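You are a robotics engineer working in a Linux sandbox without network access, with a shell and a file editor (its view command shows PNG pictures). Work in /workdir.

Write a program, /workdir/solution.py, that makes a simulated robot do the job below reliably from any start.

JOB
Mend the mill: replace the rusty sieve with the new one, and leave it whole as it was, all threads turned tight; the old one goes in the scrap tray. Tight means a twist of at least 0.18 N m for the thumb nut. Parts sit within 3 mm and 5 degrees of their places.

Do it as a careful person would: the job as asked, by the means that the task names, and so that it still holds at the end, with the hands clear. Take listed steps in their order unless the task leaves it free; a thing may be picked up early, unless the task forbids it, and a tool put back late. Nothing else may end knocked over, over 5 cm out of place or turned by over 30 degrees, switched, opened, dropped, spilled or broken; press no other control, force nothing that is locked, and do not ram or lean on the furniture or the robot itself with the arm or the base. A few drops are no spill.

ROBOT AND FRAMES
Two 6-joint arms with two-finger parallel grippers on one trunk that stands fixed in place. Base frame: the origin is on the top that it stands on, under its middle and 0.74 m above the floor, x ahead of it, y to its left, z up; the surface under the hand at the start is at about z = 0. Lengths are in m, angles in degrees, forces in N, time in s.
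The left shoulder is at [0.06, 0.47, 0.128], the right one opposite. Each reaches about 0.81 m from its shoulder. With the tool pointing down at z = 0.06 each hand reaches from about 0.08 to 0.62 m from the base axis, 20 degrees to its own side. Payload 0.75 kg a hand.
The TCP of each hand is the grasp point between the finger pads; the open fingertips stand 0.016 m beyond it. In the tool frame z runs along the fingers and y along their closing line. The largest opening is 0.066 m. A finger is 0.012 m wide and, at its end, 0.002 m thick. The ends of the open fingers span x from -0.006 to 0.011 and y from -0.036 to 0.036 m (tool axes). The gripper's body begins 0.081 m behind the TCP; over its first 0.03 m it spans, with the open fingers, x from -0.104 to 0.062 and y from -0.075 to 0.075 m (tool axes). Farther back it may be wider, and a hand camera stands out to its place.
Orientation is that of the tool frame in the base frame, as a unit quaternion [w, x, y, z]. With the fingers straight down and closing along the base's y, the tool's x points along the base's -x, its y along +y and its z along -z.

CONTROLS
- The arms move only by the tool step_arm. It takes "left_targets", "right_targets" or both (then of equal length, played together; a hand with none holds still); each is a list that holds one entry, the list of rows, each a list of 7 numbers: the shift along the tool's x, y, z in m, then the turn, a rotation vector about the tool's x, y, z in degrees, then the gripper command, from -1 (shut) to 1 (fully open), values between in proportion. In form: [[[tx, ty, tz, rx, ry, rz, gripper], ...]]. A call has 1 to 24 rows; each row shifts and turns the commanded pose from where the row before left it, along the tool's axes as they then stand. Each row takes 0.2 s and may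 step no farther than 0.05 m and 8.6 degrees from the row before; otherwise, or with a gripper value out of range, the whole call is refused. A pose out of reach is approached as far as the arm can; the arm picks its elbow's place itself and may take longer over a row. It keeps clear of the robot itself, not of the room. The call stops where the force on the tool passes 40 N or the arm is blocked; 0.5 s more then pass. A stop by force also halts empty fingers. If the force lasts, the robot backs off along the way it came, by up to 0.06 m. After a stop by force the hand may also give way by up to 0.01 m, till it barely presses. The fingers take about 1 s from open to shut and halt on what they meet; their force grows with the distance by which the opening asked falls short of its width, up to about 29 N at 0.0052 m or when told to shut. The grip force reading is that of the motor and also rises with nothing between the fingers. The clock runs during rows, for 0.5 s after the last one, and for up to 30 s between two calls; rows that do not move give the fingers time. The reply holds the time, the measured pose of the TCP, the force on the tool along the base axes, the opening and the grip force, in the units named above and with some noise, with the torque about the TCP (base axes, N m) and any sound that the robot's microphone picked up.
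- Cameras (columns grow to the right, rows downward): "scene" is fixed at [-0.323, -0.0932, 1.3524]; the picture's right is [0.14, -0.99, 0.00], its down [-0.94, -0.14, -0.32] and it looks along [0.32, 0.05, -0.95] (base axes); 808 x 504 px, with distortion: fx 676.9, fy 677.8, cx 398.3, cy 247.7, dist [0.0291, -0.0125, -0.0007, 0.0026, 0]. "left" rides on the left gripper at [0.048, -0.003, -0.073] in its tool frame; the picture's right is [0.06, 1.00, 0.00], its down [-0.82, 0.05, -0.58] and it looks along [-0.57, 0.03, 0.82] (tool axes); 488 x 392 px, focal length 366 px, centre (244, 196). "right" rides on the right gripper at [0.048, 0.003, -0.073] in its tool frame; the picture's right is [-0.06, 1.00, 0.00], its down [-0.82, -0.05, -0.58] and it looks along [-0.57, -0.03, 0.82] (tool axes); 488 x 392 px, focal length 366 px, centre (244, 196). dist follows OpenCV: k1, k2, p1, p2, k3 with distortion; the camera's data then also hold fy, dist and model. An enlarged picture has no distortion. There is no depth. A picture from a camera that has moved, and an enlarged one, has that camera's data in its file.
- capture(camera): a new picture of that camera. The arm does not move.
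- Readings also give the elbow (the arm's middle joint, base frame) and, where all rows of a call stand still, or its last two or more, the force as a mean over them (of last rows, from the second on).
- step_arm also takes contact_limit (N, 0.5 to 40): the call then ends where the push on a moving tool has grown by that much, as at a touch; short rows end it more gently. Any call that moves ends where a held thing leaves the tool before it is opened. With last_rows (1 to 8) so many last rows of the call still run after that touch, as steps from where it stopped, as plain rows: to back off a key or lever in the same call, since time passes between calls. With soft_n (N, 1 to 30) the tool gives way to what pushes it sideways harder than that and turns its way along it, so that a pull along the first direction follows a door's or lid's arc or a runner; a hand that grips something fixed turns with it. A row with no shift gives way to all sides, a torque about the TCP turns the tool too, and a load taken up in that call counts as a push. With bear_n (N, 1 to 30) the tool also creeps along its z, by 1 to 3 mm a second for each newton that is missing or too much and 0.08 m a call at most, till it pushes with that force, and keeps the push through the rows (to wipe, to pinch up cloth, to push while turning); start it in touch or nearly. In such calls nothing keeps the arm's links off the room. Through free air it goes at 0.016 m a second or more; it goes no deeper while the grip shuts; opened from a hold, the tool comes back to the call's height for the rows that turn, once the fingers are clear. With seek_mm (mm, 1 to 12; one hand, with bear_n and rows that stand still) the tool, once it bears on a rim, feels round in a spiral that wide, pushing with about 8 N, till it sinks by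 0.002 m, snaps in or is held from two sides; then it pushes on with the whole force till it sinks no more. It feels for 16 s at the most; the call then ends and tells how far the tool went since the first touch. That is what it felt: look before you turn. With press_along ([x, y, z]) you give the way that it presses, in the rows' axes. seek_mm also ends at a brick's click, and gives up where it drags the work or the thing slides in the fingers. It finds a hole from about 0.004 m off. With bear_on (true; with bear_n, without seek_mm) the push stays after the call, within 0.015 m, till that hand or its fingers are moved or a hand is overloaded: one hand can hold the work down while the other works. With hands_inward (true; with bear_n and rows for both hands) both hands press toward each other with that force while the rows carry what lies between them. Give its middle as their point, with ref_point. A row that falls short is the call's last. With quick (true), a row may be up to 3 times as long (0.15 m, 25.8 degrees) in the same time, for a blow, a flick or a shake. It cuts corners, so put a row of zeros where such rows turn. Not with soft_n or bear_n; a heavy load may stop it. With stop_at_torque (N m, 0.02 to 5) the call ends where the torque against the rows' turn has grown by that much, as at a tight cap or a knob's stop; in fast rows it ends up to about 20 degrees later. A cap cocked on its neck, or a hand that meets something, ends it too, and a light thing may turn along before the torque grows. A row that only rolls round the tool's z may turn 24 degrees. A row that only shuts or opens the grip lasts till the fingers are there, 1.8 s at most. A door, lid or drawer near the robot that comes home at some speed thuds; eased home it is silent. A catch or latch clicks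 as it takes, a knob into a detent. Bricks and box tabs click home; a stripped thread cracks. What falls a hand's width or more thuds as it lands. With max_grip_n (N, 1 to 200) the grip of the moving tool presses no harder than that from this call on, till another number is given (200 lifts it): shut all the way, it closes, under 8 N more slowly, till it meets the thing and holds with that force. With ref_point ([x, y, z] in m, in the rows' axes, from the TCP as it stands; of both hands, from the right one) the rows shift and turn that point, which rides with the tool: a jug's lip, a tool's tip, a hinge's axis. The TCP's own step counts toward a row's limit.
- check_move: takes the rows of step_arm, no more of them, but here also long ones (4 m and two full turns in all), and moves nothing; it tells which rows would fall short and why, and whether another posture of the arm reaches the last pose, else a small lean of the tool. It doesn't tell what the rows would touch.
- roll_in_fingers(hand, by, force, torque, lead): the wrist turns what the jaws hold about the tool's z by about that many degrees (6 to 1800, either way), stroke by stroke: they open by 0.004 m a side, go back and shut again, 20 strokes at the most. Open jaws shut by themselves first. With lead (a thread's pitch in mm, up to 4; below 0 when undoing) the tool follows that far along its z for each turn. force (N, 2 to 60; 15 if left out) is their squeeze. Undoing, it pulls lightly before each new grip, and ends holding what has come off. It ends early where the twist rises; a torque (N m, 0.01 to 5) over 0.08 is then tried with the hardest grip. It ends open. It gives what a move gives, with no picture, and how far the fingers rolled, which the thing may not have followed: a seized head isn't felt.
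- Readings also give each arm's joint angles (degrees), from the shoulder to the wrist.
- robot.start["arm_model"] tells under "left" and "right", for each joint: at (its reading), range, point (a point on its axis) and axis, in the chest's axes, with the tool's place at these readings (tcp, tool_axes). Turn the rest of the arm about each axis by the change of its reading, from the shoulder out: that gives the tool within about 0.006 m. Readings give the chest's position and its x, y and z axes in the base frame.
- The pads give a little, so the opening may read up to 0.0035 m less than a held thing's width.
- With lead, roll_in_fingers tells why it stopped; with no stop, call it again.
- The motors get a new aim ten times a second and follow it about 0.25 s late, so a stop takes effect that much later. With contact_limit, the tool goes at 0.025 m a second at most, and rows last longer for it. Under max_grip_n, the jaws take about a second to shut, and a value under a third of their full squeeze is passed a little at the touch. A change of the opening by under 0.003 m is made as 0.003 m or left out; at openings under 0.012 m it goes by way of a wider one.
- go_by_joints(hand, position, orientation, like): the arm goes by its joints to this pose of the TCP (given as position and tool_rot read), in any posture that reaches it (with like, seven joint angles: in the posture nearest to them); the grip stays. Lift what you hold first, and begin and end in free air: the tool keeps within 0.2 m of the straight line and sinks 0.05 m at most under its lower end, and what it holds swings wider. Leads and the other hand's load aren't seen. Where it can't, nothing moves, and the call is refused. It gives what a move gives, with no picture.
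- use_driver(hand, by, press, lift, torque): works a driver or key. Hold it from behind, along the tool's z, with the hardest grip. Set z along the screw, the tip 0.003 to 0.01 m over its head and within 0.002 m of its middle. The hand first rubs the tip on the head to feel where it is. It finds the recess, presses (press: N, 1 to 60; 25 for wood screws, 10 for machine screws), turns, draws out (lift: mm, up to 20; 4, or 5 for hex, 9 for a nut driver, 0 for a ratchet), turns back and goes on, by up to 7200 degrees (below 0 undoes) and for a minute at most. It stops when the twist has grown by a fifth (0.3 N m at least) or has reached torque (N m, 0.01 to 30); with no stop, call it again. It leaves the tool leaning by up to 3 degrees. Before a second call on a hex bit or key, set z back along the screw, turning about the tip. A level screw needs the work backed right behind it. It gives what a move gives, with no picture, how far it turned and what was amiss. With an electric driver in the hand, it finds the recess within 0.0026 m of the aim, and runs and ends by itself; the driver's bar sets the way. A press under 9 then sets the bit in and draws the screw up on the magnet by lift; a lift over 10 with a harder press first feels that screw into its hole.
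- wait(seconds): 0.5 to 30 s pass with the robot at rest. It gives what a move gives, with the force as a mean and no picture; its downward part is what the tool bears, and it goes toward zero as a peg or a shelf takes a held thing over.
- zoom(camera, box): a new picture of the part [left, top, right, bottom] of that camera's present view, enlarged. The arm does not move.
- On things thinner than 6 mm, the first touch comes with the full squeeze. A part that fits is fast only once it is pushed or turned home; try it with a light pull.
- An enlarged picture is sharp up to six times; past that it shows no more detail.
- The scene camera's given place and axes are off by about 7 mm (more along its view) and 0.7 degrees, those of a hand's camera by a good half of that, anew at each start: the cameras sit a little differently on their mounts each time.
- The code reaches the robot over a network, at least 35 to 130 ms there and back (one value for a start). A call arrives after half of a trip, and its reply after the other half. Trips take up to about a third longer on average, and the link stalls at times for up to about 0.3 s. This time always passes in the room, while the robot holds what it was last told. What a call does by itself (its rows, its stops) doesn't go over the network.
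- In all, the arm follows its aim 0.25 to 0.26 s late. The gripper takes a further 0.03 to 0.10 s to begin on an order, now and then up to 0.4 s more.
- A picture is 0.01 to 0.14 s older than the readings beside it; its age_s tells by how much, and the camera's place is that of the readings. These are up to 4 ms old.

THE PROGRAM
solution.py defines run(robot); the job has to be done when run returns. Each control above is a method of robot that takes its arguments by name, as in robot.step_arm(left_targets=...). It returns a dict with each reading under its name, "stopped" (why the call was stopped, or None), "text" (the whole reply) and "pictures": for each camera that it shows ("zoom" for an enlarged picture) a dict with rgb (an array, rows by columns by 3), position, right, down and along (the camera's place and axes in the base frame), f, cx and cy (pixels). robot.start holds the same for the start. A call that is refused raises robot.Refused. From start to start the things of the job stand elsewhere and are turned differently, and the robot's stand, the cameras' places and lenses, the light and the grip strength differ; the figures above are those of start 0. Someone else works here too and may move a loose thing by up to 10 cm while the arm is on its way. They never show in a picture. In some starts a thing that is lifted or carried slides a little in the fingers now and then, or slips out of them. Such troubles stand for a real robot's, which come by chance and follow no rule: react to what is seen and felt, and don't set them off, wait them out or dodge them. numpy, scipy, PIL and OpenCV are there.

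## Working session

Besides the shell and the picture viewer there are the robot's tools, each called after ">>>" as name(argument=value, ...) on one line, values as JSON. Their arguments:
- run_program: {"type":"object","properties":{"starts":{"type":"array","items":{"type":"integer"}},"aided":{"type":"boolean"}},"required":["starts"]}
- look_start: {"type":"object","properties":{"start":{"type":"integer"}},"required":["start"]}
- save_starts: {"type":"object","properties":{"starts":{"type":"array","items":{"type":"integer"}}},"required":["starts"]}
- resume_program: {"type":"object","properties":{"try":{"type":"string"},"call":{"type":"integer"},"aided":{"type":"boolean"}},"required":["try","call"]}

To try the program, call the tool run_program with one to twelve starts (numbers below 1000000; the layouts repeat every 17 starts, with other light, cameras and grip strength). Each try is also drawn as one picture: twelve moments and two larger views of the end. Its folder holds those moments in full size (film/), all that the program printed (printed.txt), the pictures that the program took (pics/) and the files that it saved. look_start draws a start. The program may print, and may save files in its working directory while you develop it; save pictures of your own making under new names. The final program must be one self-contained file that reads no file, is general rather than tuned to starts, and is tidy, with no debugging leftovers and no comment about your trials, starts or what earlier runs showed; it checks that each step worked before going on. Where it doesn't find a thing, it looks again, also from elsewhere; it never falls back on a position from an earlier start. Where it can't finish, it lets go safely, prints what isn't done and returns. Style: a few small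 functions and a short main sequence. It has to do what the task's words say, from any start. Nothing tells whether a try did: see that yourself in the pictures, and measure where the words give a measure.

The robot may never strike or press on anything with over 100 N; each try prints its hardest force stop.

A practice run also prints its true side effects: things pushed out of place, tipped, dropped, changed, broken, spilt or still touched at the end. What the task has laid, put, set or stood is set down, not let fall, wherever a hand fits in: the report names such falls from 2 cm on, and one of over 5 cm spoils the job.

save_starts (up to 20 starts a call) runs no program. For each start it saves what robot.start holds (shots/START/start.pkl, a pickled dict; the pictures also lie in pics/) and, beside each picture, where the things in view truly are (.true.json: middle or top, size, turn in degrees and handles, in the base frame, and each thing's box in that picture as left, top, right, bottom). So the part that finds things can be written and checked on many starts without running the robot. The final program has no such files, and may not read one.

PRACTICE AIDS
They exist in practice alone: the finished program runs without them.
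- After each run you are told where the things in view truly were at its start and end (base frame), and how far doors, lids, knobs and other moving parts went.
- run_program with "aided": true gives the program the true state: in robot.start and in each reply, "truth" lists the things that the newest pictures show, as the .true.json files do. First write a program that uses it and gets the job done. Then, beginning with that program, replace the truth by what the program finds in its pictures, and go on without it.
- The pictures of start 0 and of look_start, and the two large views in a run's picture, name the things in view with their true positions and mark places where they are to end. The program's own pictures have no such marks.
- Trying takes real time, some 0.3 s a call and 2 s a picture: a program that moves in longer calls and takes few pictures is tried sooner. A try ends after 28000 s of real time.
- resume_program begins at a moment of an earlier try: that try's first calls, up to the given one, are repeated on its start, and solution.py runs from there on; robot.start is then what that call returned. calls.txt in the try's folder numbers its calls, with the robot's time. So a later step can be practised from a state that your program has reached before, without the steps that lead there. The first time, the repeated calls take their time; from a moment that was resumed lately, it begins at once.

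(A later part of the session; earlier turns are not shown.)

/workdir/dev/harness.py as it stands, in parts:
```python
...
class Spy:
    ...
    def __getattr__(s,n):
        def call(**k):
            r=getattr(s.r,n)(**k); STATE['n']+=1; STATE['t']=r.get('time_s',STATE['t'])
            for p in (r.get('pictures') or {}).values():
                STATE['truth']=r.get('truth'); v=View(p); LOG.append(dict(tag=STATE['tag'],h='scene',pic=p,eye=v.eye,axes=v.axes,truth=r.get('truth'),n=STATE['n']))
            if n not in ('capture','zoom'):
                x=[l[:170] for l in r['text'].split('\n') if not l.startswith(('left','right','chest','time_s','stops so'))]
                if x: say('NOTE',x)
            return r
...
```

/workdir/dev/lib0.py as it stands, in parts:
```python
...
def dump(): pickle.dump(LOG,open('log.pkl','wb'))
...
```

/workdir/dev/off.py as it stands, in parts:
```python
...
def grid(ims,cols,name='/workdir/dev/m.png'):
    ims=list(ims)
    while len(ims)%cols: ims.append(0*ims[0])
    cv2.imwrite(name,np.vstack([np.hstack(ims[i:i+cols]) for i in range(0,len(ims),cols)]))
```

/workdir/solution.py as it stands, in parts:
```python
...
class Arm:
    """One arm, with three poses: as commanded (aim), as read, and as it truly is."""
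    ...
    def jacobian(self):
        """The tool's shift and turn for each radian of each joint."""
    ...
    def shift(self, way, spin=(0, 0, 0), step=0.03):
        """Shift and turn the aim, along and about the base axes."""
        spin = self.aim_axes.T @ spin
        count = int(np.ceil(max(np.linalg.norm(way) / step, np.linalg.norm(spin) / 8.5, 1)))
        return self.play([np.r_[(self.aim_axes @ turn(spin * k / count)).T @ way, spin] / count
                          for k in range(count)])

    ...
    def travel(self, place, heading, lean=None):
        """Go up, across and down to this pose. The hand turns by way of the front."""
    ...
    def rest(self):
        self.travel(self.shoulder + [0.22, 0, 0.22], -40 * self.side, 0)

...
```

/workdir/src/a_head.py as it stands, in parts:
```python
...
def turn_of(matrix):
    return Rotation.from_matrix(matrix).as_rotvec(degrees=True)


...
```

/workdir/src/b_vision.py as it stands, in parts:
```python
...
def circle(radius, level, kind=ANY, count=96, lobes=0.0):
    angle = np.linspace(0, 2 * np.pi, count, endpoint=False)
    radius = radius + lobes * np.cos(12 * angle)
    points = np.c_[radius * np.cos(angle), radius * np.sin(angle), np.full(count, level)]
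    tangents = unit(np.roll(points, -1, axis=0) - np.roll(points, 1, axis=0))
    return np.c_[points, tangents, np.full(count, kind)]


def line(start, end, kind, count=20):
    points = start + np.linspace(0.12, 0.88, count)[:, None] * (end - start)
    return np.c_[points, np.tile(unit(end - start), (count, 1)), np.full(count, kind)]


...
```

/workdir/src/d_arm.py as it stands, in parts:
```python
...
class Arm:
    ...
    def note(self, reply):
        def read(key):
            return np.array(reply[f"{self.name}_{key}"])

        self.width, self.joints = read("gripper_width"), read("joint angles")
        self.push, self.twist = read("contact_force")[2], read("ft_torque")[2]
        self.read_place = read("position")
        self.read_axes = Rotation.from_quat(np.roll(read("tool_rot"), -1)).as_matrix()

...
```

```bash
cd /workdir && grep -v -E 'roll|meet_nut|thumb nut' runs/013_start2/printed.txt | cut -c1-260 | head -90
```

```text
   0.0 #0 > get_ready 
   3.2 #1 . NOTE ["left joints allow a turn about the tool's z of: [130.0, -210.0]"]
   3.2 #2 . < find_camera left = True [-0.2 -2.   2.5]
   6.1 #3 . NOTE ["right joints allow a turn about the tool's z of: [210.0, -130.0]"]
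   6.1 #4 . < find_camera right = True [-4.   1.6  6.3]
   6.1 #4 . > search mill
   6.1 #5 . . < find_in mill 0 = Fit([204.5  47.6  -6.7] tilt 0.3 q 0.95 seen 1.00) pic 2 true [207 104   0] yaw -104.0 tilt 0
   6.1 #5 . > search new sieve
   6.1 #6 . . < find_in new sieve 0 = Fit([  50.3 -207.1    7.5] tilt 0.4 q 0.85 seen 1.00) pic 3 true [  45 -201    0] yaw -122.0 tilt 0
   6.1 #6 . > search scrap tray
   6.1 #7 . . < find_in scrap tray 0 = Fit([ 251.  -256.4    0. ] tilt 0.0 q 1.00 seen 1.00) pic 4 true [ 243 -245    0] yaw -73.0 tilt 0
   6.1 #7 . > handle_bearing 
   6.1 #8 . . < find_in mill 0 = Fit([205.6  47.8  -7.5] tilt 0.5 q 0.98 seen 1.00) pic 5 true [207 104   0] yaw -104.0 tilt 0
   6.1 #8 . < handle_bearing  = 101.6
   6.1 #8 . > survey left
   6.1 #8 . . > locate left mill
   9.9 #9 . . . NOTE ["left joints allow a turn about the tool's z of: [170.0, -170.0]"]
  10.7 #10 . . . NOTE ["left joints allow a turn about the tool's z of: [170.0, -170.0]"]
  10.7 #11 . . . < find_in mill 0 = Fit([150.5  45.5   5. ] tilt 8.1 q 0.87 seen 0.87) pic 6 true [207 104   0] yaw -104.0 tilt 0
  11.8 #12 . . . NOTE ["left joints allow a turn about the tool's z of: [170.0, -170.0]"]
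  12.6 #13 . . . NOTE ["left joints allow a turn about the tool's z of: [170.0, -170.0]"]
  12.6 #14 . . . < find_in mill 0 = Fit([149.8  51.2  -0.6] tilt 8.1 q 0.86 seen 0.93) pic 7 true [207 104   0] yaw -104.0 tilt 0
  12.6 #14 . . < locate left mill = [161.2  54.1  -1.5]
  13.9 #15 . . NOTE ["left joints allow a turn about the tool's z of: [170.0, -170.0]"]
  13.9 #16 . . < fit_thing mill [161.2  54.1  -0. ] = Fit([162.5  50.1  -4.7] tilt 4.6 q 0.45 seen 0.85) pic 8 true [207 104   0] yaw -104.0 tilt 0
  13.9 #16 . . < find_in mill -0 = Fit([160.6  53.6  -1.2] tilt 8.1 q 0.85 seen 0.85) pic 8 true [207 104   0] yaw -104.0 tilt 0
  15.5 #17 . . NOTE ["left joints allow a turn about the tool's z of: [160.0, -190.0]"]
  15.5 #18 . . < fit_thing mill [214.   69.4  -0.1] = Fit([211.5  68.7  -0. ] tilt 0.4 q 0.75 seen 0.82) pic 9 true [207 104   0] yaw -104.0 tilt 0
  15.5 #18 . . < find_in mill -0.0001222 = Fit([211.5  68.7  -0. ] tilt 0.4 q 0.74 seen 0.82) pic 9 true [207 104   0] yaw -104.0 tilt 0
  17.5 #19 . . NOTE ["left joints allow a turn about the tool's z of: [220.0, -120.0]"]
  17.5 #20 . . < fit_thing mill [212.1  65.8  -1.1] = Fit([213.3  64.1  -0.2] tilt 0.7 q 0.82 seen 0.84) pic 10 true [207 104   0] yaw -104.0 tilt 0
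  17.5 #20 . . < find_in mill -0.001056 = Fit([213.3  64.1  -0.2] tilt 0.7 q 0.82 seen 0.84) pic 10 true [207 104   0] yaw -104.0 tilt 0
  19.3 #21 . . NOTE ["left joints allow a turn about the tool's z of: [260.0, -90.0]"]
  19.3 #22 . . < fit_thing mill [212.   64.5  -1.2] = Fit([213.1  64.3  -0.7] tilt 0.9 q 0.81 seen 0.72) pic 11 true [207 104   0] yaw -104.0 tilt 0
  19.3 #22 . . < find_in mill -0.001159 = Fit([213.2  64.3  -0.7] tilt 1.0 q 0.81 seen 0.72) pic 11 true [207 104   0] yaw -104.0 tilt 0
  22.1 #23 . . NOTE ["left joints allow a turn about the tool's z of: [160.0, -180.0]"]
  22.1 #24 . . < fit_thing mill [209.6  64.   -1.6] = Fit([208.5  64.8  -1.9] tilt 0.6 q 0.87 seen 0.79) pic 12 true [207 104   0] yaw -104.0 tilt 0
  22.1 #24 . . < find_in mill -0.001603 = Fit([208.5  64.8  -1.9] tilt 0.6 q 0.87 seen 0.79) pic 12 true [207 104   0] yaw -104.0 tilt 0
  23.2 #25 . . NOTE ["left joints allow a turn about the tool's z of: [160.0, -180.0]"]
  24.0 #26 . . NOTE ["left joints allow a turn about the tool's z of: [160.0, -180.0]"]
  24.0 #27 . . < fit_thing mill [207.8  63.4  -1.3] = Fit([206.7  64.   -1.5] tilt 0.7 q 0.88 seen 0.60) pic 13 true [207 104   0] yaw -104.0 tilt 0
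  24.0 #27 . . < find_in mill -0.001331 = None pic 13 true [207 104   0] yaw -104.0 tilt 0
  24.0 #27 . > locate left mill
  25.8 #28 . . NOTE ["left joints allow a turn about the tool's z of: [170.0, -170.0]"]
  26.6 #29 . . NOTE ["left joints allow a turn about the tool's z of: [170.0, -170.0]"]
  26.6 #30 . . < find_in mill -0.001105 = Fit([206.   63.9  -0.8] tilt 0.4 q 0.86 seen 0.92) pic 14 true [207 104   0] yaw -104.0 tilt 0
  26.6 #30 . < locate left mill = [206.6  63.6  -0.8]
  26.6 #30 . > knob_bearing left [206.6  63.6  39.2]
  26.6 #31 . < knob_bearing left [206.6  63.6  39.2] = -122.2
  26.6 #31 . > choose_spots left
  28.9 #32 . . NOTE ["left joints allow a turn about the tool's z of: [170.0, -170.0]"]
  30.4 #34 . . NOTE ["left joints allow a turn about the tool's z of: [170.0, -170.0]"]
  31.9 #36 . . NOTE ["left joints allow a turn about the tool's z of: [170.0, -170.0]"]
  33.5 #38 . . NOTE ["left joints allow a turn about the tool's z of: [170.0, -170.0]"]
  35.0 #40 . . NOTE ["left joints allow a turn about the tool's z of: [170.0, -170.0]"]
  36.5 #42 . . NOTE ["left joints allow a turn about the tool's z of: [170.0, -170.0]"]
  38.0 #44 . . NOTE ["left joints allow a turn about the tool's z of: [170.0, -170.0]"]
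  38.0 #45 > unscrew left
  38.0 #45 . . > locate left mill
  41.9 #46 . . . NOTE ["left joints allow a turn about the tool's z of: [170.0, -170.0]"]
  42.8 #47 . . . NOTE ["left joints allow a turn about the tool's z of: [170.0, -170.0]"]
  42.8 #48 . . . < find_in mill -0.001105 = Fit([206.6  62.8  -0.3] tilt 0.3 q 0.93 seen 0.73) pic 23 true [207 104   0] yaw -104.0 tilt 0
  42.8 #48 . . < locate left mill = [207.1  62.7  -0.3]
  43.9 #49 . . NOTE ["left joints allow a turn about the tool's z of: [170.0, -170.0]"]
  45.5 #50 . . NOTE ["left joints allow a turn about the tool's z of: [150.0, -190.0]"]
  46.5 #51 . . NOTE ["left joints allow a turn about the tool's z of: [150.0, -190.0]"]
  47.8 #53 . . . NOTE ["left joints allow a turn about the tool's z of: [150.0, -190.0]"]
  49.0 #54 . . . NOTE ["left joints allow a turn about the tool's z of: [150.0, -190.0]"]
  50.0 #55 . . . NOTE ["left joints allow a turn about the tool's z of: [150.0, -190.0]"]
  50.8 #56 . . . NOTE ["left joints allow a turn about the tool's z of: [150.0, -190.0]"]
  51.6 #57 . . . NOTE ["left joints allow a turn about the tool's z of: [150.0, -190.0]"]
  52.4 #58 . . . NOTE ["left joints allow a turn about the tool's z of: [150.0, -190.0]"]
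  53.2 #59 . . . NOTE ["left joints allow a turn about the tool's z of: [150.0, -190.0]"]
  53.2 #59 . . < sink left [206.   62.7 101. ] = None 0.3,0.3,27.7|8,6 0.0,0.7,14.5|7,6 0.5,-0.1,7.8|8,6 0.2,0.2,3.2|7,6 0.0,-0.4,1.2|7,5 -0.1,-0.3,0.9|8,6 0.2,-0.3,-0.9|7,6
  54.4 #60 . NOTE ["left joints allow a turn about the tool's z of: [150.0, -190.0]"]
  55.2 #61 . NOTE ["left joints allow a turn about the tool's z of: [150.0, -190.0]"]
  57.6 #62 . . NOTE ["left joints allow a turn about the tool's z of: [330.0, -10.0]"]
  58.4 #63 . NOTE ["left joints allow a turn about the tool's z of: [330.0, -10.0]"]
  59.4 #64 . NOTE ["left joints allow a turn about the tool's z of: [330.0, -10.0]"]
  61.6 #65 . . NOTE ["left joints allow a turn about the tool's z of: [150.0, -190.0]"]
  63.2 #67 . . . NOTE ["left joints allow a turn about the tool's z of: [150.0, -190.0]"]
  64.2 #68 . . . NOTE ["left joints allow a turn about the tool's z of: [150.0, -190.0]"]
  64.2 #68 . . < rise left 0.015 = None -1.1,2.2,-7.1|-7,-6 -0.5,0.5,0.8|-8,-7
  65.6 #69 . . . NOTE ["left joints allow a turn about the tool's z of: [150.0, -190.0]"]
  65.6 #69 . . < sink left [206.2  62.3 101.9] = None 0.9,-1.3,0.6|-3,3
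  66.8 #70 . . . NOTE ["left joints allow a turn about the tool's z of: [150.0, -190.0]"]
  68.0 #71 . . . NOTE ["left joints allow a turn about the tool's z of: [150.0, -190.0]"]
  68.0 #71 . . < rise left 0.015 = None -1.2,2.4,-11.2|-11,-8 -0.1,0.0,-1.0|-13,-8
  69.5 #72 . . . NOTE ["left joints allow a turn about the tool's z of: [150.0, -190.0]"]
  70.6 #73 . . . NOTE ["left joints allow a turn about the tool's z of: [150.0, -190.0]"]
```

```bash
cd /workdir && sed -i "s/if not l.startswith(('left','right','chest','time_s','stops so'))/if not l.lstrip().startswith(('left','right','chest','time_s','stops so')) and 'joints allow' not in l/" dev/harness.py && grep -v -E 'NOTE|roll|meet_nut' runs/013_start2/printed.txt | cut -c1-260 | grep -B42 FAILED | head -60; cat dev/tags.py; cat dev/off.py
```

```text
 173.8 #162 . . < fit_thing thumb nut [205.7  60.6  86.4] = Fit([205.8  60.6  87.2] tilt 0.3 q 0.88 seen 1.00) pic 35 true [195  54  89] yaw 66.0 tilt 0
 176.3 #164 . . < rise left 0.015 = None -0.6,1.5,-6.7|-7,-6 -0.1,0.3,1.0|-8,-6
 178.7 #166 . . < sink left [205.9  60.5 108.2] = None -1.0,-2.3,1.7|-2,3 -1.6,-0.4,-4.5|-2,3
 181.1 #168 . . < rise left 0.015 = None -0.7,2.5,-10.5|-10,-7 0.4,0.8,-0.2|-12,-8
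 183.7 #170 . . < sink left [205.9  60.5 108.2] = None -0.1,-2.7,0.8|-1,2 1.2,-0.8,-1.9|1,1
 186.3 #172 . . < rise left 0.015 = None -1.3,3.8,-8.7|-9,-7 0.3,0.4,2.8|-8,-7
 189.5 #175 . . < sink left [205.9  60.5 108.2] = None 0.0,-2.8,5.1|0,4 1.0,-0.7,2.3|3,4 0.5,0.1,0.6|3,4
 197.6 #182 . . < fit_thing thumb nut [205.9  60.5  87.2] = Fit([205.8  60.4  88. ] tilt 0.3 q 0.91 seen 1.00) pic 36 true [195  54  89] yaw -114.0 tilt 0
 206.1 #189 . . < fit_thing thumb nut [205.8  60.3  88. ] = Fit([205.8  60.9  87.9] tilt 0.3 q 0.90 seen 1.00) pic 37 true [195  54  89] yaw 66.0 tilt 0
 214.6 #196 . . < fit_thing thumb nut [205.9  60.8  87.9] = Fit([205.8  60.8  87.9] tilt 0.2 q 0.92 seen 1.00) pic 38 true [195  54  89] yaw -115.0 tilt 0
 217.4 #198 . < rise left 0.02 = None -0.9,1.6,-11.5|-6,-6 -0.2,0.3,-1.0|-8,-6
 217.4 #198 > pick left thumb nut
 217.4 #198 . > locate left mill
 221.2 #202 . . < find_in mill -0.001105 = Fit([206.   61.9  -0.9] tilt 0.4 q 0.87 seen 0.93) pic 39 true [206 102   0] yaw -103.0 tilt 0
 221.2 #202 . < locate left mill = [206.5  61.6  -0.9]
 224.9 #206 . < fit_thing thumb nut [206.5  61.6  88.6] = Fit([206.1  61.3  87.7] tilt 0.2 q 0.94 seen 1.00) pic 40 true [195  54  89] yaw -115.0 tilt 0
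 230.9 #212 . < sink left [206.1  61.3 108.7] = None -2.0,0.5,26.0|7,6 0.4,-0.6,14.7|8,6 -0.4,0.4,7.1|8,5 -0.1,-0.1,2.8|7,6 0.1,0.1,0.9|7,6 -0.1,-0.2,-0.2|7,6
 234.9 #215 . < rise left 0.01415 = None -0.8,2.1,-5.5|-6,-6 0.2,0.2,3.1|-5,-6
 234.9 #215 > set_down left [295.  550.   -1.1]
 241.5 #219 . < fit_thing thumb nut [295.3 541.7  43. ] = Fit([297.3 542.9  42.5] tilt 2.1 q 1.00 seen 0.60) pic 41 true [297 532  45] yaw -3.0 tilt 2
 241.5 #219 . hold [-0.5  0.  19.5] -> [-2.8  0.6 19.9] w 0.0287
 249.9 #227 . < sink left [292.6 548.5  18.8] = None 2.1,-4.3,31.9|2,5 2.0,-3.2,19.4|2,6 0.2,-1.6,8.9|2,6 0.9,-1.3,3.8|2,6 0.3,0.5,1.3|2,7 -0.6,-0.0,-1.0|3,6 -0.4,0.1,-2.0|4,15 0.3,0.2,-2.6|5,23
 249.9 #227 . > let_go left thumb nut
 254.5 #231 . . < rise left 0.02 = None -7.4,-1.2,-13.1|-8,-10 -3.4,1.0,-1.0|-8,-10
 254.5 #231 > pick left brass collar
 254.5 #231 . > locate left mill
 260.8 #235 . . < find_in mill -0.001105 = Fit([206.3  61.   -0.4] tilt 0.3 q 0.84 seen 0.71) pic 42 true [206 102   0] yaw -103.0 tilt 0
 260.8 #235 . < locate left mill = [206.8  61.1  -0.4]
 264.8 #239 . < fit_thing brass collar [206.8  61.1  69.6] = Fit([205.6  60.7  69.3] tilt 0.1 q 0.88 seen 1.00) pic 43 true [195  54  70] yaw -103.0 tilt 1
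 269.8 #244 . < sink left [206.4  58.4  89.3] = None -1.0,0.7,25.6|8,6 -0.4,-0.6,13.9|8,7 -0.5,0.1,6.5|7,6 -0.2,-0.1,2.9|7,6 -0.3,0.5,0.2|6,4
 276.0 #249 . < rise left 0.0326 = None -0.0,1.0,-23.7|-6,-8 0.0,0.9,-15.2|-10,-8 0.2,1.1,-7.1|-13,-8 0.9,-0.1,1.2|-14,-8
 276.0 #249 > set_down left [350.  490.   -1.1]
 282.4 #253 . < fit_thing brass collar [348.9 482.   45.5] = Fit([348.9 482.2  44.7] tilt 2.6 q 0.82 seen 0.68) pic 44 true [348 471  47] yaw -20.0 tilt 2
 282.4 #253 . hold [ 2.1  0.  20. ] -> [ 2.1  0.2 20.8] w 0.0214
 291.1 #262 . < sink left [352.1 490.   19.7] = None 0.4,-4.9,35.5|5,7 -0.8,-2.8,23.2|4,7 1.1,-1.3,11.2|4,7 -0.8,0.6,5.9|4,6 -0.1,-0.1,2.9|4,6 0.8,-0.2,0.7|4,6 0.2,-0.5,-0.9|4,6 0.2,-0.7,-2.0|5,12 0.6,-0.7,-2.2|7,19
 291.1 #262 . > let_go left brass collar
 295.6 #266 . . < rise left 0.02 = None -7.3,1.0,-13.8|-9,-11 -3.2,2.0,-2.0|-9,-10
 295.6 #266 > pick left crank
 295.6 #266 . > locate left mill
 301.8 #270 . . < find_in mill -0.001105 = Fit([206.2  61.2  -0.6] tilt 0.4 q 0.86 seen 0.75) pic 45 true [206 102   0] yaw -103.0 tilt 0
 301.8 #270 . < locate left mill = [206.7  61.1  -0.6]
 301.8 #270 . > knob_bearing left [206.7  61.1  39.4]
 301.8 #271 . . FAILED the crank's knob is not in view
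import sys,pickle,cv2,numpy as np
# usage: tags.py run cols scale idx/tag...
L=pickle.load(open('runs/%s/log.pkl'%sys.argv[1],'rb'))
if len(sys.argv)==2:
    print(' | '.join('%d %s'%(i,e['tag']) for i,e in enumerate(L))); sys.exit()
cols=int(sys.argv[2]); k=float(sys.argv[3]); ims=[]
for a in sys.argv[4:]:
    idx=[int(a)] if a.lstrip('-').isdigit() else range(*map(int,a.split(':'))) if ':' in a else [i for i,e in enumerate(L) if a in e['tag']]
    for i in idx:
        im=cv2.resize(L[i]['pic']['rgb'][:,:,::-1],(int(488*k),int(392*k)),interpolation=cv2.INTER_AREA if k<1 else cv2.INTER_CUBIC); cv2.putText(im,'%d %s'%(i,L[i]['tag']),(3,14),0,0.5,(0,255,0),1); ims.append(im)
while len(ims)%cols: ims.append(0*ims[0])
cv2.imwrite('dev/m.png',np.vstack([np.hstack(ims[i:i+cols]) for i in range(0,len(ims),cols)]))
import pickle,json,glob,cv2,numpy as np
np.set_printoptions(precision=2,suppress=True,linewidth=220)
for f in sorted(glob.glob('/workdir/src/[a-c]_*.py')): exec(open(f).read())
def scene(s):
    d=pickle.load(open('/workdir/shots/%d/start.pkl'%s,'rb'))['pictures']['scene']
    K=np.array([[d['f'],0,d['cx']],[0,d['fy'],d['cy']],[0,0,1]]); d=dict(d); d['rgb']=cv2.undistort(d['rgb'],K,np.array(d['dist'],float))
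    t=json.load(open(glob.glob('/workdir/shots/%d/pics/*scene.true.json'%s)[0]))
    t=[v for v in t.values() if isinstance(v,list)][0]
    v=View(d); v.rgb=d['rgb']; return v,{x['name']:x for x in t}
def corners(width,side): return np.array([[0.0121,0.0104,-0.004],[0.0087,0,0.016],[-0.0018,0,0.016],[-0.0089,0.0019,-0.004]])*[1,side,1]+[0,side*width/2,0]
def hand(e):
    v=View(e['pic']); v.rgb=e['pic']['rgb']; v.eye,v.axes=e['eye'],e['axes']
    if e['h']!='scene':
      for side in (-1,1):
        U,A,B,L=v.project(e['p']+corners(e['w'],side)@e['R'].T); U=A+(U-A)*4; L=B+(L-B)*4
        cv2.fillPoly(v.clear,[np.int32([U,A,B,L,[U[0],L[1]]])],0)
      v.clear=cv2.erode(v.clear,np.ones((7,7)))
    return v
def log(r): return pickle.load(open('/workdir/runs/%s/log.pkl'%r,'rb'))
def draw(view,O,p,R,k=1,im=None,col=(0,255,0)):
    if im is None: im=cv2.resize(view.rgb[:,:,::-1],None,fx=k,fy=k,interpolation=cv2.INTER_CUBIC)
    for u in view.project(p+O[:,:3]@R.T):
        u=np.round((u+.5)*k-.5).astype(int)
        if 0<=u[0]<im.shape[1] and 0<=u[1]<im.shape[0]: cv2.circle(im,tuple(map(int,u)),1 if k>1 else 0,col,-1)
    return im
def grid(ims,cols,name='/workdir/dev/m.png'):
    ims=list(ims)
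    while len(ims)%cols: ims.append(0*ims[0])
    cv2.imwrite(name,np.vstack([np.hstack(ims[i:i+cols]) for i in range(0,len(ims),cols)]))
```

```bash
cd /workdir && python3 dev/tags.py 013_start2 3 1 14 15 45 46 43 44
```

```text
(no output)
```

View /workdir/dev/m.png

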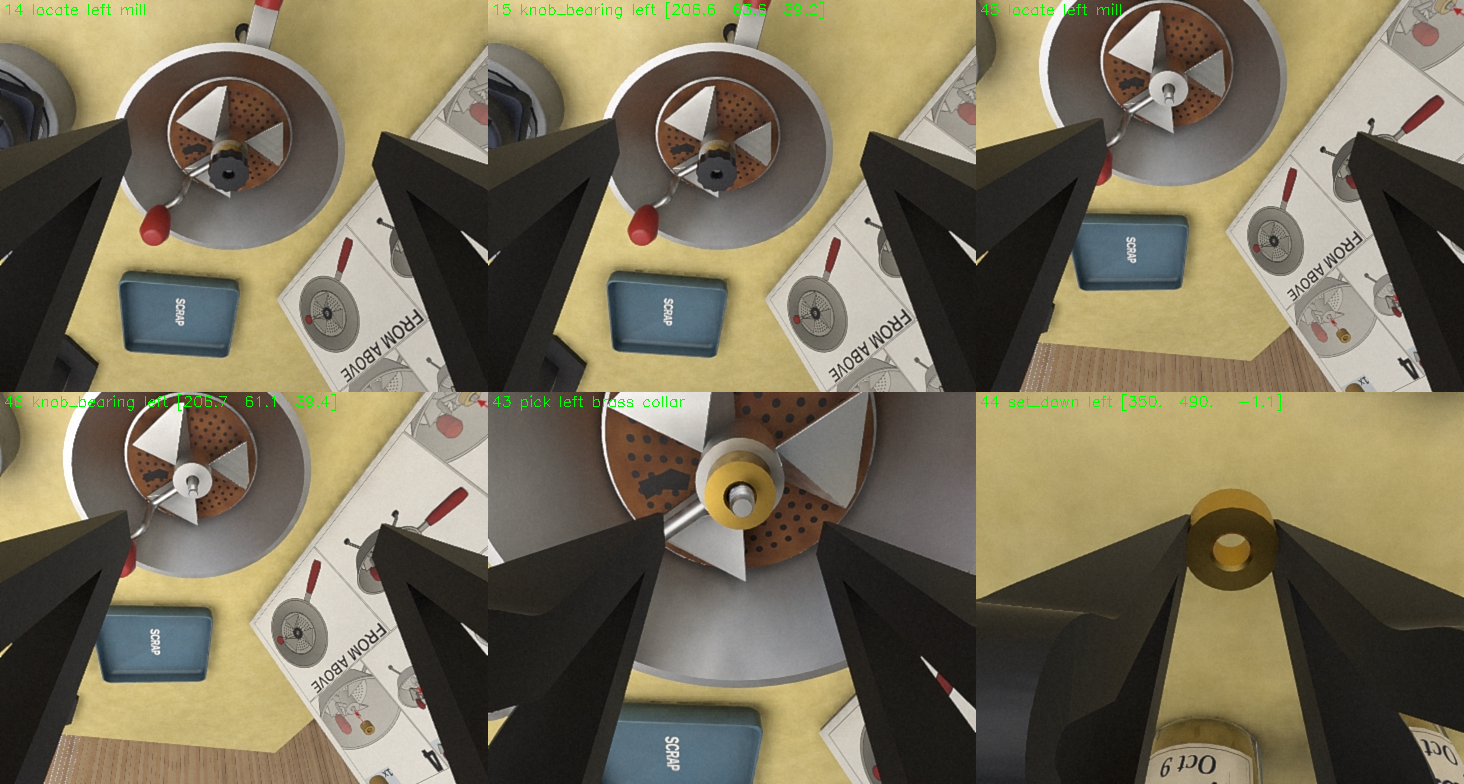

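```bash
cd /workdir && cat > dev/exp_joint.py <<'EOF'


import pickle
def run(robot):
    rng=np.random.default_rng(0); L=[]
    for name in ('left','right'):
        arm=Arm(robot,name)
        def rec(tag): L.append(dict(tag=tag,arm=name,ap=arm.aim_place,aR=arm.aim_axes,rp=arm.read_place,rR=arm.read_axes,q=arm.joints,J=arm.jacobian(),push=arm.push))
        arm.rest()
        for pose,head in (([0.3,0.2*arm.side,0.22],-50*arm.side),([0.32,0.47*arm.side,0.2],0)):
            arm.travel(np.array(pose),head,0); rec('go')
            if name=='right' and head==0: continue
            for k in range(22):
                s=[1,1,1,-1,-1,-1,-1,-1,1,1,1][k%11]*np.array([1,1,-1,1,1,1] if k<11 else [-1,1,1,-1,-1,1])
                d=arm.jacobian()@np.radians(s*np.array([.6,.6,.8,1.2,1.2,1.2]))
                arm.shift(d[:3],np.degrees(d[3:]),step=0.005); rec('j')
            for k in range(12):
                arm.shift(rng.normal(size=3)*0.006,rng.normal(size=3)*0.7,step=0.005); rec('r')
        arm.rest()
    pickle.dump(L,open('j.pkl','wb')); print(' '*3000)
EOF
cat src/[a-d]_*.py dev/exp_joint.py > solution.py
```

```text
(no output)
```

>>> run_program(starts=[0,1,2,8], aided=true)

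```text
start 0: the program ran to its end; ended at 136 s after 110 calls; force stops 0; side effects: none; picture: runs/014_start0/film.png
truly, at the start (base frame, m): food mill bowl middle [0.192, 0.122, 0.046], turned -80.0 degrees; new sieve middle [0.018, -0.193, 0.012], turned -113.0 degrees; paddle crank middle [0.198, 0.06, 0.088], turned -100.0 degrees; thumb nut middle [0.202, 0.073, 0.091], turned -80.0 degrees; rusty sieve middle [0.202, 0.073, 0.048], turned -80.0 degrees; scrap top [0.203, -0.269, 0.004], turned -87.0 degrees; food mill leaflet middle [0.493, 0.033, 0.133], turned -88.0 degrees; scrap tray middle [0.203, -0.269, 0.011], turned -87.0 degrees
truly, at the end (base frame, m): food mill bowl middle [0.192, 0.122, 0.046], turned -80.0 degrees; new sieve middle [0.018, -0.193, 0.012], turned -113.0 degrees; paddle crank middle [0.198, 0.06, 0.088], turned -100.0 degrees; thumb nut middle [0.202, 0.073, 0.091], turned -80.0 degrees; rusty sieve middle [0.202, 0.073, 0.048], turned -80.0 degrees; scrap top [0.203, -0.269, 0.004], turned -87.0 degrees; canning jar middle [0.51, 0.58, 0.059], turned -101.0 degrees; scrap tray middle [0.203, -0.269, 0.011], turned -87.0 degrees; canning jar middle [0.54, 0.47, 0.059], turned -76.0 degrees

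start 1: the program ran to its end; ended at 127 s after 110 calls; force stops 0; side effects: none; picture: runs/014_start1/film.png
truly, at the start (base frame, m): food mill bowl middle [0.2, -0.124, 0.046], turned 99.0 degrees; new sieve middle [0.277, 0.17, 0.012], turned 75.0 degrees; paddle crank middle [0.197, -0.062, 0.088], turned 79.0 degrees; thumb nut middle [0.192, -0.076, 0.091], turned 99.0 degrees; rusty sieve middle [0.192, -0.076, 0.048], turned 99.0 degrees; scrap top [0.043, 0.176, 0.004], turned 86.0 degrees; scrap tray middle [0.043, 0.176, 0.011], turned 86.0 degrees
truly, at the end (base frame, m): food mill bowl middle [0.2, -0.124, 0.046], turned 99.0 degrees; new sieve middle [0.277, 0.17, 0.012], turned 75.0 degrees; paddle crank middle [0.197, -0.062, 0.088], turned 79.0 degrees; thumb nut middle [0.192, -0.076, 0.091], turned 99.0 degrees; rusty sieve middle [0.192, -0.076, 0.048], turned 99.0 degrees; scrap top [0.043, 0.176, 0.004], turned 86.0 degrees; scrap tray middle [0.043, 0.176, 0.011], turned 86.0 degrees

start 2: the program ran to its end; ended at 130 s after 110 calls; force stops 0; side effects: none; picture: runs/014_start2/film.png
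truly, at the start (base frame, m): food mill bowl middle [0.207, 0.104, 0.046], turned -104.0 degrees; new sieve middle [0.045, -0.201, 0.012], turned -122.0 degrees; paddle crank middle [0.186, 0.046, 0.088], turned -124.0 degrees; thumb nut middle [0.195, 0.056, 0.091], turned -104.0 degrees; rusty sieve middle [0.195, 0.056, 0.048], turned -104.0 degrees; scrap top [0.243, -0.245, 0.004], turned -73.0 degrees; food mill leaflet middle [0.464, 0.045, 0.133], turned -93.0 degrees; scrap tray middle [0.243, -0.245, 0.011], turned -73.0 degrees
truly, at the end (base frame, m): food mill bowl middle [0.207, 0.104, 0.046], turned -104.0 degrees; new sieve middle [0.045, -0.201, 0.012], turned -122.0 degrees; paddle crank middle [0.186, 0.046, 0.088], turned -124.0 degrees; thumb nut middle [0.195, 0.056, 0.091], turned -104.0 degrees; rusty sieve middle [0.195, 0.056, 0.048], turned -104.0 degrees; scrap top [0.243, -0.245, 0.004], turned -73.0 degrees; scrap tray middle [0.243, -0.245, 0.011], turned -73.0 degrees

start 8: the program ran to its end; ended at 124 s after 110 calls; force stops 0; side effects: none; picture: runs/014_start8/film.png
truly, at the start (base frame, m): food mill bowl middle [0.189, 0.027, 0.046], turned -94.0 degrees; new sieve middle [0.028, -0.201, 0.012], turned -95.0 degrees; paddle crank middle [0.179, -0.034, 0.088], turned -114.0 degrees; thumb nut middle [0.186, -0.022, 0.091], turned -94.0 degrees; rusty sieve middle [0.186, -0.022, 0.048], turned -94.0 degrees; scrap top [0.217, -0.237, 0.004], turned -81.0 degrees; canning jar middle [0.54, 0.47, 0.059], turned -76.0 degrees; canning jar middle [0.51, 0.58, 0.059], turned -101.0 degrees; scrap tray middle [0.217, -0.237, 0.011], turned -81.0 degrees; food mill leaflet middle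 [0.494, -0.067, 0.133], turned -95.0 degrees
truly, at the end (base frame, m): food mill bowl middle [0.189, 0.027, 0.046], turned -94.0 degrees; new sieve middle [0.028, -0.201, 0.012], turned -95.0 degrees; paddle crank middle [0.179, -0.034, 0.088], turned -114.0 degrees; thumb nut middle [0.186, -0.022, 0.091], turned -94.0 degrees; rusty sieve middle [0.186, -0.022, 0.048], turned -94.0 degrees; scrap top [0.217, -0.237, 0.004], turned -81.0 degrees; canning jar middle [0.51, 0.58, 0.059], turned -101.0 degrees; canning jar middle [0.54, 0.47, 0.059], turned -76.0 degrees; scrap tray middle [0.217, -0.237, 0.011], turned -81.0 degrees
```

```bash
cd /workdir && cat > dev/j1.py <<'EOF'
exec(open('dev/off.py').read())
from PIL import Image
rows=[]
for s in (0,1,2,8):
    L=pickle.load(open('runs/014_start%d/j.pkl'%s,'rb'))
    segs=[i for i,e in enumerate(L) if e['tag']=='go']+[len(L)]
    for a,b in zip(segs,segs[1:]):
        S=L[a:b]
        E=np.array([np.degrees(np.linalg.solve(e['J'],np.r_[e['ap']-e['rp'],np.radians(turn_of(e['aR']@e['rR'].T))])) for e in S])
        D=np.array([np.degrees(np.linalg.solve((e['J']+p['J'])/2,np.r_[e['rp']-p['rp'],np.radians(turn_of(e['rR']@p['rR'].T))])) for p,e in zip(S,S[1:])])
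        print(s,S[0]['arm'],S[0]['q'])
        for j in range(6):
            up=E[1:,j][D[:,j]>0.15]; dn=E[1:,j][D[:,j]<-0.15]
            print('   j%d up %.2f±%.2f (%d) dn %.2f±%.2f (%d) half %.2f mid %.2f'%(j,up.mean(),up.std(),len(up),dn.mean(),dn.std(),len(dn),(up.mean()-dn.mean())/2,(up.mean()+dn.mean())/2))
        if len(rows)<6*5:
          for j in range(6):
            im=np.full((200,240,3),255,np.uint8); cv2.line(im,(120,0),(120,200),(200,200,200)); cv2.line(im,(0,100),(240,100),(200,200,200))
            for d,e in zip(D[:,j],E[1:,j]): cv2.circle(im,(int(120+d*50),int(100-e*40)),2,(0,0,255),-1)
            cv2.rectangle(im,(0,0),(239,199),(0,0,0)); rows.append(im)
grid(rows,6)
EOF
python3 dev/j1.py
```

```text
0 left [48.1 -0.4  0.  91.8  0.3 88.6 -2. ]
   j0 up 0.09±0.12 (16) dn -0.12±0.10 (17) half 0.11 mid -0.02
   j1 up 0.67±0.11 (7) dn -1.03±0.11 (8) half 0.85 mid -0.18
   j2 up 0.31±0.26 (15) dn -0.44±0.29 (14) half 0.37 mid -0.07
   j3 up 0.07±0.14 (16) dn -0.23±0.15 (16) half 0.15 mid -0.08
   j4 up 0.14±0.19 (16) dn -0.27±0.19 (16) half 0.20 mid -0.07
   j5 up 0.18±0.17 (19) dn -0.12±0.13 (15) half 0.15 mid 0.03
0 left [  0.2 -17.7   0.  114.    0.7  84.4  -0.2]
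   j0 up 0.61±0.17 (12) dn 0.43±0.19 (20) half 0.09 mid 0.52
   j1 up 0.63±0.14 (9) dn -0.56±0.19 (11) half 0.60 mid 0.03
   j2 up -0.06±0.12 (14) dn -0.92±0.16 (11) half 0.43 mid -0.49
   j3 up -0.65±0.14 (18) dn -1.03±0.13 (14) half 0.19 mid -0.84
   j4 up 0.29±0.17 (16) dn -0.15±0.14 (13) half 0.22 mid 0.07
   j5 up 0.82±0.17 (17) dn 0.45±0.24 (16) half 0.19 mid 0.63
0 right [48.1 -0.9  0.  92.3  0.1 88.3 -1.9]
   j0 up 0.19±0.13 (16) dn -0.10±0.10 (15) half 0.15 mid 0.04
   j1 up 0.82±0.21 (10) dn -1.08±0.07 (4) half 0.95 mid -0.13
   j2 up 0.25±0.19 (13) dn -0.61±0.20 (13) half 0.43 mid -0.18
   j3 up 0.14±0.17 (12) dn -0.24±0.17 (20) half 0.19 mid -0.05
   j4 up 0.27±0.20 (15) dn -0.30±0.20 (18) half 0.28 mid -0.02
   j5 up 0.33±0.19 (18) dn -0.18±0.17 (15) half 0.25 mid 0.07
0 right [  0.  -17.8   0.  114.7   0.7  83.5  -0.4]Traceback (most recent call last):
  File "/workdir/dev/j1.py", line 13, in <module>
    up=E[1:,j][D[:,j]>0.15]; dn=E[1:,j][D[:,j]<-0.15]
               ~^^^^^
IndexError: too many indices for array: array is 1-dimensional, but 2 were indexed
```

View /workdir/dev/m.png

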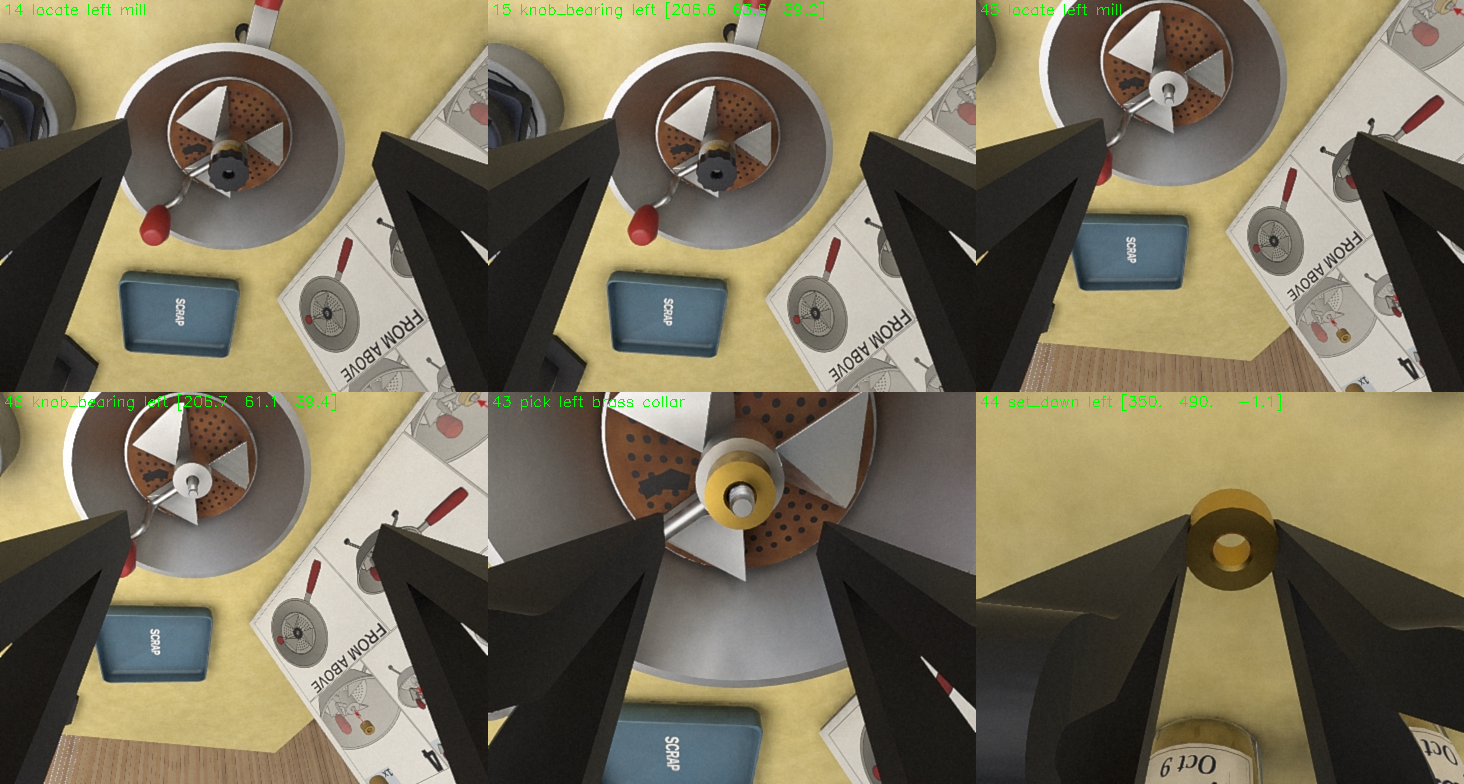

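```bash
cd /workdir && sed -i 's/        S=L\[a:b\]/        S=L[a:b]\n        if len(S)<3: continue/' dev/j1.py && python3 dev/j1.py | awk '/^[0-9]/{printf "\n%s %s: ",$1,$2; next}{printf " %s/%s", $(NF-2), $NF}'
```

```text
0 left:  0.11/-0.02 0.85/-0.18 0.37/-0.07 0.15/-0.08 0.20/-0.07 0.15/0.03
0 left:  0.09/0.52 0.60/0.03 0.43/-0.49 0.19/-0.84 0.22/0.07 0.19/0.63
0 right:  0.15/0.04 0.95/-0.13 0.43/-0.18 0.19/-0.05 0.28/-0.02 0.25/0.07
1 left:  0.17/-0.06 0.99/-0.16 0.49/-0.08 0.16/0.06 0.28/0.03 0.21/-0.14
1 left:  0.17/0.64 0.84/0.03 0.45/-0.35 0.16/-0.88 0.26/0.01 0.17/0.76
1 right:  0.11/0.02 0.93/-0.33 0.49/0.02 0.20/0.04 0.34/-0.01 0.16/0.08
2 left:  0.18/0.11 1.00/0.00 0.41/-0.23 0.16/-0.24 0.19/0.12 0.22/0.22
2 left:  0.15/0.77 0.76/-0.25 0.40/-0.31 0.19/-1.07 0.20/0.09 0.20/1.04
2 right:  0.12/0.05 0.94/-0.17 0.43/-0.05 0.18/-0.11 0.27/-0.06 0.24/0.02
8 left:  0.17/-0.38 0.91/-0.56 0.43/-0.07 0.20/0.63 0.26/-0.13 0.22/-0.36
8 left:  0.15/-0.02 0.66/-0.05 0.42/-0.07 0.17/-0.03 0.27/-0.05 0.19/0.03
8 right:  0.14/-0.09 0.98/-0.38 0.49/-0.04 0.23/0.23 0.24/-0.05 0.20/-0.13
```

View /workdir/dev/m.png

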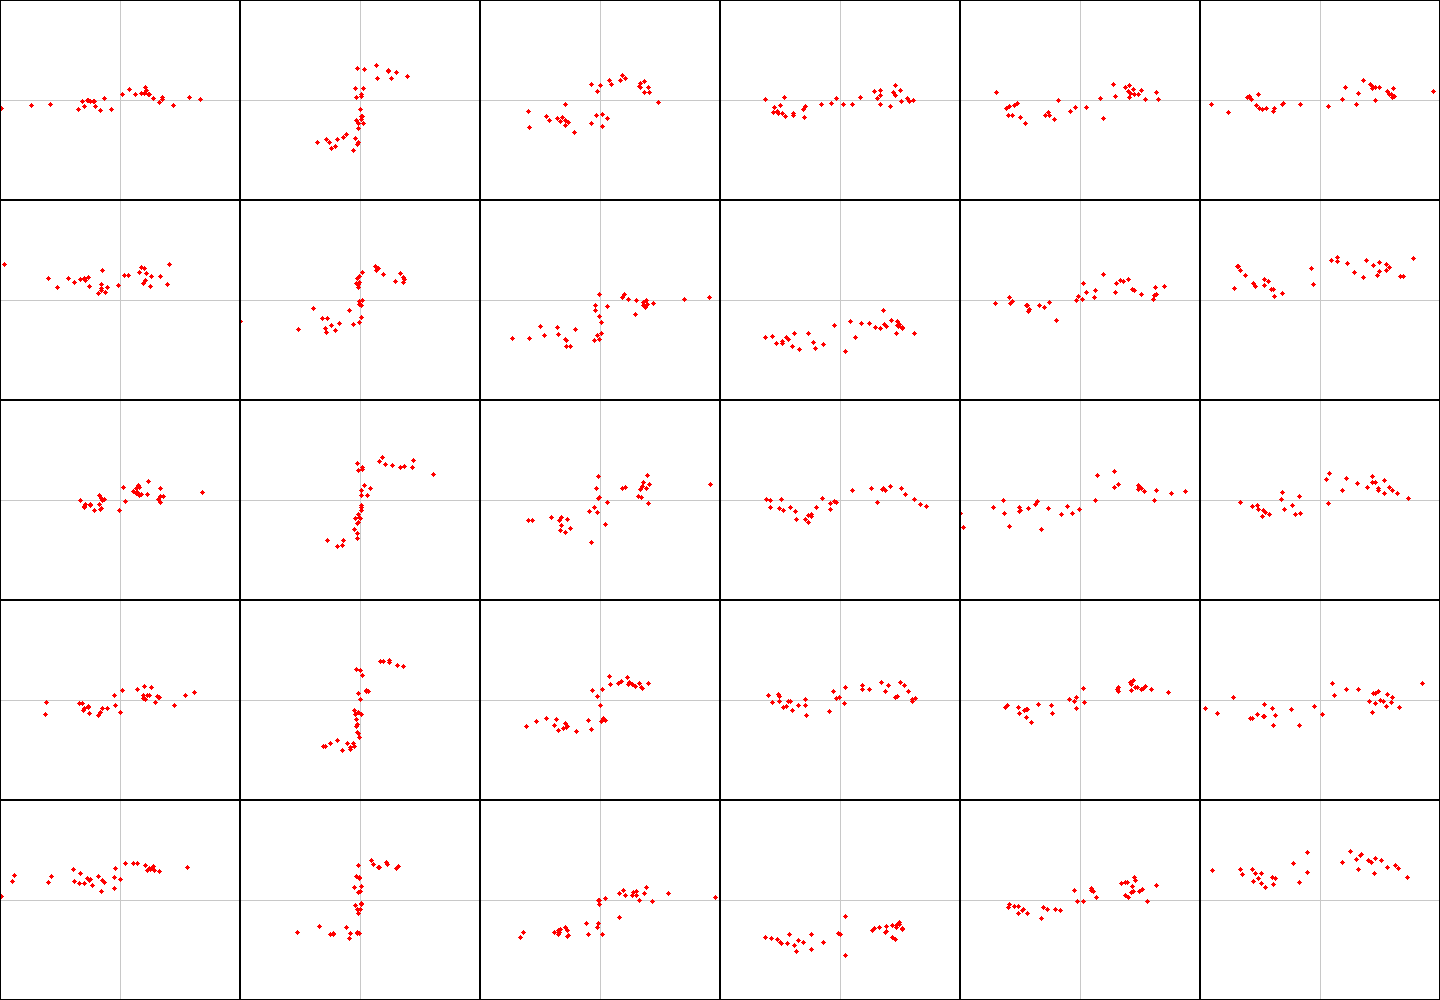

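```bash
cd /workdir && python3 - <<'EOF'
s=open('src/d_arm.py').read()
s=s.replace('''        self.push, self.twist = read("contact_force")[2], read("ft_torque")[2]
''','''        self.load = np.r_[read("contact_force"), read("ft_torque")]
        self.push, self.twist = self.load[2], self.load[5]
''')
open('src/d_arm.py','w').write(s)
s=open('dev/exp_joint.py').read()
s=s.replace("push=arm.push","F=arm.load").replace("if name=='right' and head==0: continue","").replace("([0.32,0.47*arm.side,0.2],0)","([0.32,0.47*arm.side,0.12],0) if name=='left' else ([0.22,0.08,0.22],70)")
open('dev/exp_joint.py','w').write(s)
EOF
cat src/[a-d]_*.py dev/exp_joint.py > solution.py
```

```text
(no output)
```

>>> run_program(starts=[0,1,2,8], aided=true)

```text
start 0: the program ran to its end; ended at 182 s after 147 calls; force stops 0; side effects: none; picture: runs/015_start0/film.png
truly, at the start (base frame, m): food mill bowl middle [0.192, 0.122, 0.046], turned -80.0 degrees; new sieve middle [0.018, -0.193, 0.012], turned -113.0 degrees; paddle crank middle [0.198, 0.06, 0.088], turned -100.0 degrees; thumb nut middle [0.202, 0.073, 0.091], turned -80.0 degrees; rusty sieve middle [0.202, 0.073, 0.048], turned -80.0 degrees; scrap top [0.203, -0.269, 0.004], turned -87.0 degrees; food mill leaflet middle [0.493, 0.033, 0.133], turned -88.0 degrees; scrap tray middle [0.203, -0.269, 0.011], turned -87.0 degrees
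truly, at the end (base frame, m): food mill bowl middle [0.192, 0.122, 0.046], turned -80.0 degrees; new sieve middle [0.018, -0.193, 0.012], turned -113.0 degrees; paddle crank middle [0.198, 0.06, 0.088], turned -100.0 degrees; thumb nut middle [0.202, 0.073, 0.091], turned -80.0 degrees; rusty sieve middle [0.202, 0.073, 0.048], turned -80.0 degrees; scrap top [0.203, -0.269, 0.004], turned -87.0 degrees; canning jar middle [0.51, 0.58, 0.059], turned -101.0 degrees; canning jar middle [0.54, 0.47, 0.059], turned -76.0 degrees; scrap tray middle [0.203, -0.269, 0.011], turned -87.0 degrees

start 1: the program ran to its end; ended at 169 s after 147 calls; force stops 0; side effects: none; picture: runs/015_start1/film.png
truly, at the start (base frame, m): food mill bowl middle [0.2, -0.124, 0.046], turned 99.0 degrees; new sieve middle [0.277, 0.17, 0.012], turned 75.0 degrees; paddle crank middle [0.197, -0.062, 0.088], turned 79.0 degrees; thumb nut middle [0.192, -0.076, 0.091], turned 99.0 degrees; rusty sieve middle [0.192, -0.076, 0.048], turned 99.0 degrees; scrap top [0.043, 0.176, 0.004], turned 86.0 degrees; scrap tray middle [0.043, 0.176, 0.011], turned 86.0 degrees
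truly, at the end (base frame, m): food mill bowl middle [0.2, -0.124, 0.046], turned 99.0 degrees; new sieve middle [0.277, 0.17, 0.012], turned 75.0 degrees; paddle crank middle [0.197, -0.062, 0.088], turned 79.0 degrees; thumb nut middle [0.192, -0.076, 0.091], turned 99.0 degrees; rusty sieve middle [0.192, -0.076, 0.048], turned 99.0 degrees; scrap top [0.043, 0.176, 0.004], turned 86.0 degrees; scrap tray middle [0.043, 0.176, 0.011], turned 86.0 degrees

start 2: the program ran to its end; ended at 174 s after 147 calls; force stops 0; side effects: none; picture: runs/015_start2/film.png
truly, at the start (base frame, m): food mill bowl middle [0.207, 0.104, 0.046], turned -104.0 degrees; new sieve middle [0.045, -0.201, 0.012], turned -122.0 degrees; paddle crank middle [0.186, 0.046, 0.088], turned -124.0 degrees; thumb nut middle [0.195, 0.056, 0.091], turned -104.0 degrees; rusty sieve middle [0.195, 0.056, 0.048], turned -104.0 degrees; scrap top [0.243, -0.245, 0.004], turned -73.0 degrees; food mill leaflet middle [0.464, 0.045, 0.133], turned -93.0 degrees; scrap tray middle [0.243, -0.245, 0.011], turned -73.0 degrees
truly, at the end (base frame, m): food mill bowl middle [0.207, 0.104, 0.046], turned -104.0 degrees; new sieve middle [0.045, -0.201, 0.012], turned -122.0 degrees; paddle crank middle [0.186, 0.046, 0.088], turned -124.0 degrees; thumb nut middle [0.195, 0.056, 0.091], turned -104.0 degrees; rusty sieve middle [0.195, 0.056, 0.048], turned -104.0 degrees; scrap top [0.243, -0.245, 0.004], turned -73.0 degrees; scrap tray middle [0.243, -0.245, 0.011], turned -73.0 degrees

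start 8: the program ran to its end; ended at 166 s after 147 calls; force stops 0; side effects: none; picture: runs/015_start8/film.png
truly, at the start (base frame, m): food mill bowl middle [0.189, 0.027, 0.046], turned -94.0 degrees; new sieve middle [0.028, -0.201, 0.012], turned -95.0 degrees; paddle crank middle [0.179, -0.034, 0.088], turned -114.0 degrees; thumb nut middle [0.186, -0.022, 0.091], turned -94.0 degrees; rusty sieve middle [0.186, -0.022, 0.048], turned -94.0 degrees; scrap top [0.217, -0.237, 0.004], turned -81.0 degrees; canning jar middle [0.54, 0.47, 0.059], turned -76.0 degrees; canning jar middle [0.51, 0.58, 0.059], turned -101.0 degrees; scrap tray middle [0.217, -0.237, 0.011], turned -81.0 degrees; food mill leaflet middle [0.494, -0.067, 0.133], turned -95.0 degrees
truly, at the end (base frame, m): food mill bowl middle [0.189, 0.027, 0.046], turned -94.0 degrees; new sieve middle [0.028, -0.201, 0.012], turned -95.0 degrees; paddle crank middle [0.179, -0.034, 0.088], turned -114.0 degrees; thumb nut middle [0.186, -0.022, 0.091], turned -94.0 degrees; rusty sieve middle [0.186, -0.022, 0.048], turned -94.0 degrees; scrap top [0.217, -0.237, 0.004], turned -81.0 degrees; canning jar middle [0.51, 0.58, 0.059], turned -101.0 degrees; canning jar middle [0.54, 0.47, 0.059], turned -76.0 degrees; scrap tray middle [0.217, -0.237, 0.011], turned -81.0 degrees
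```

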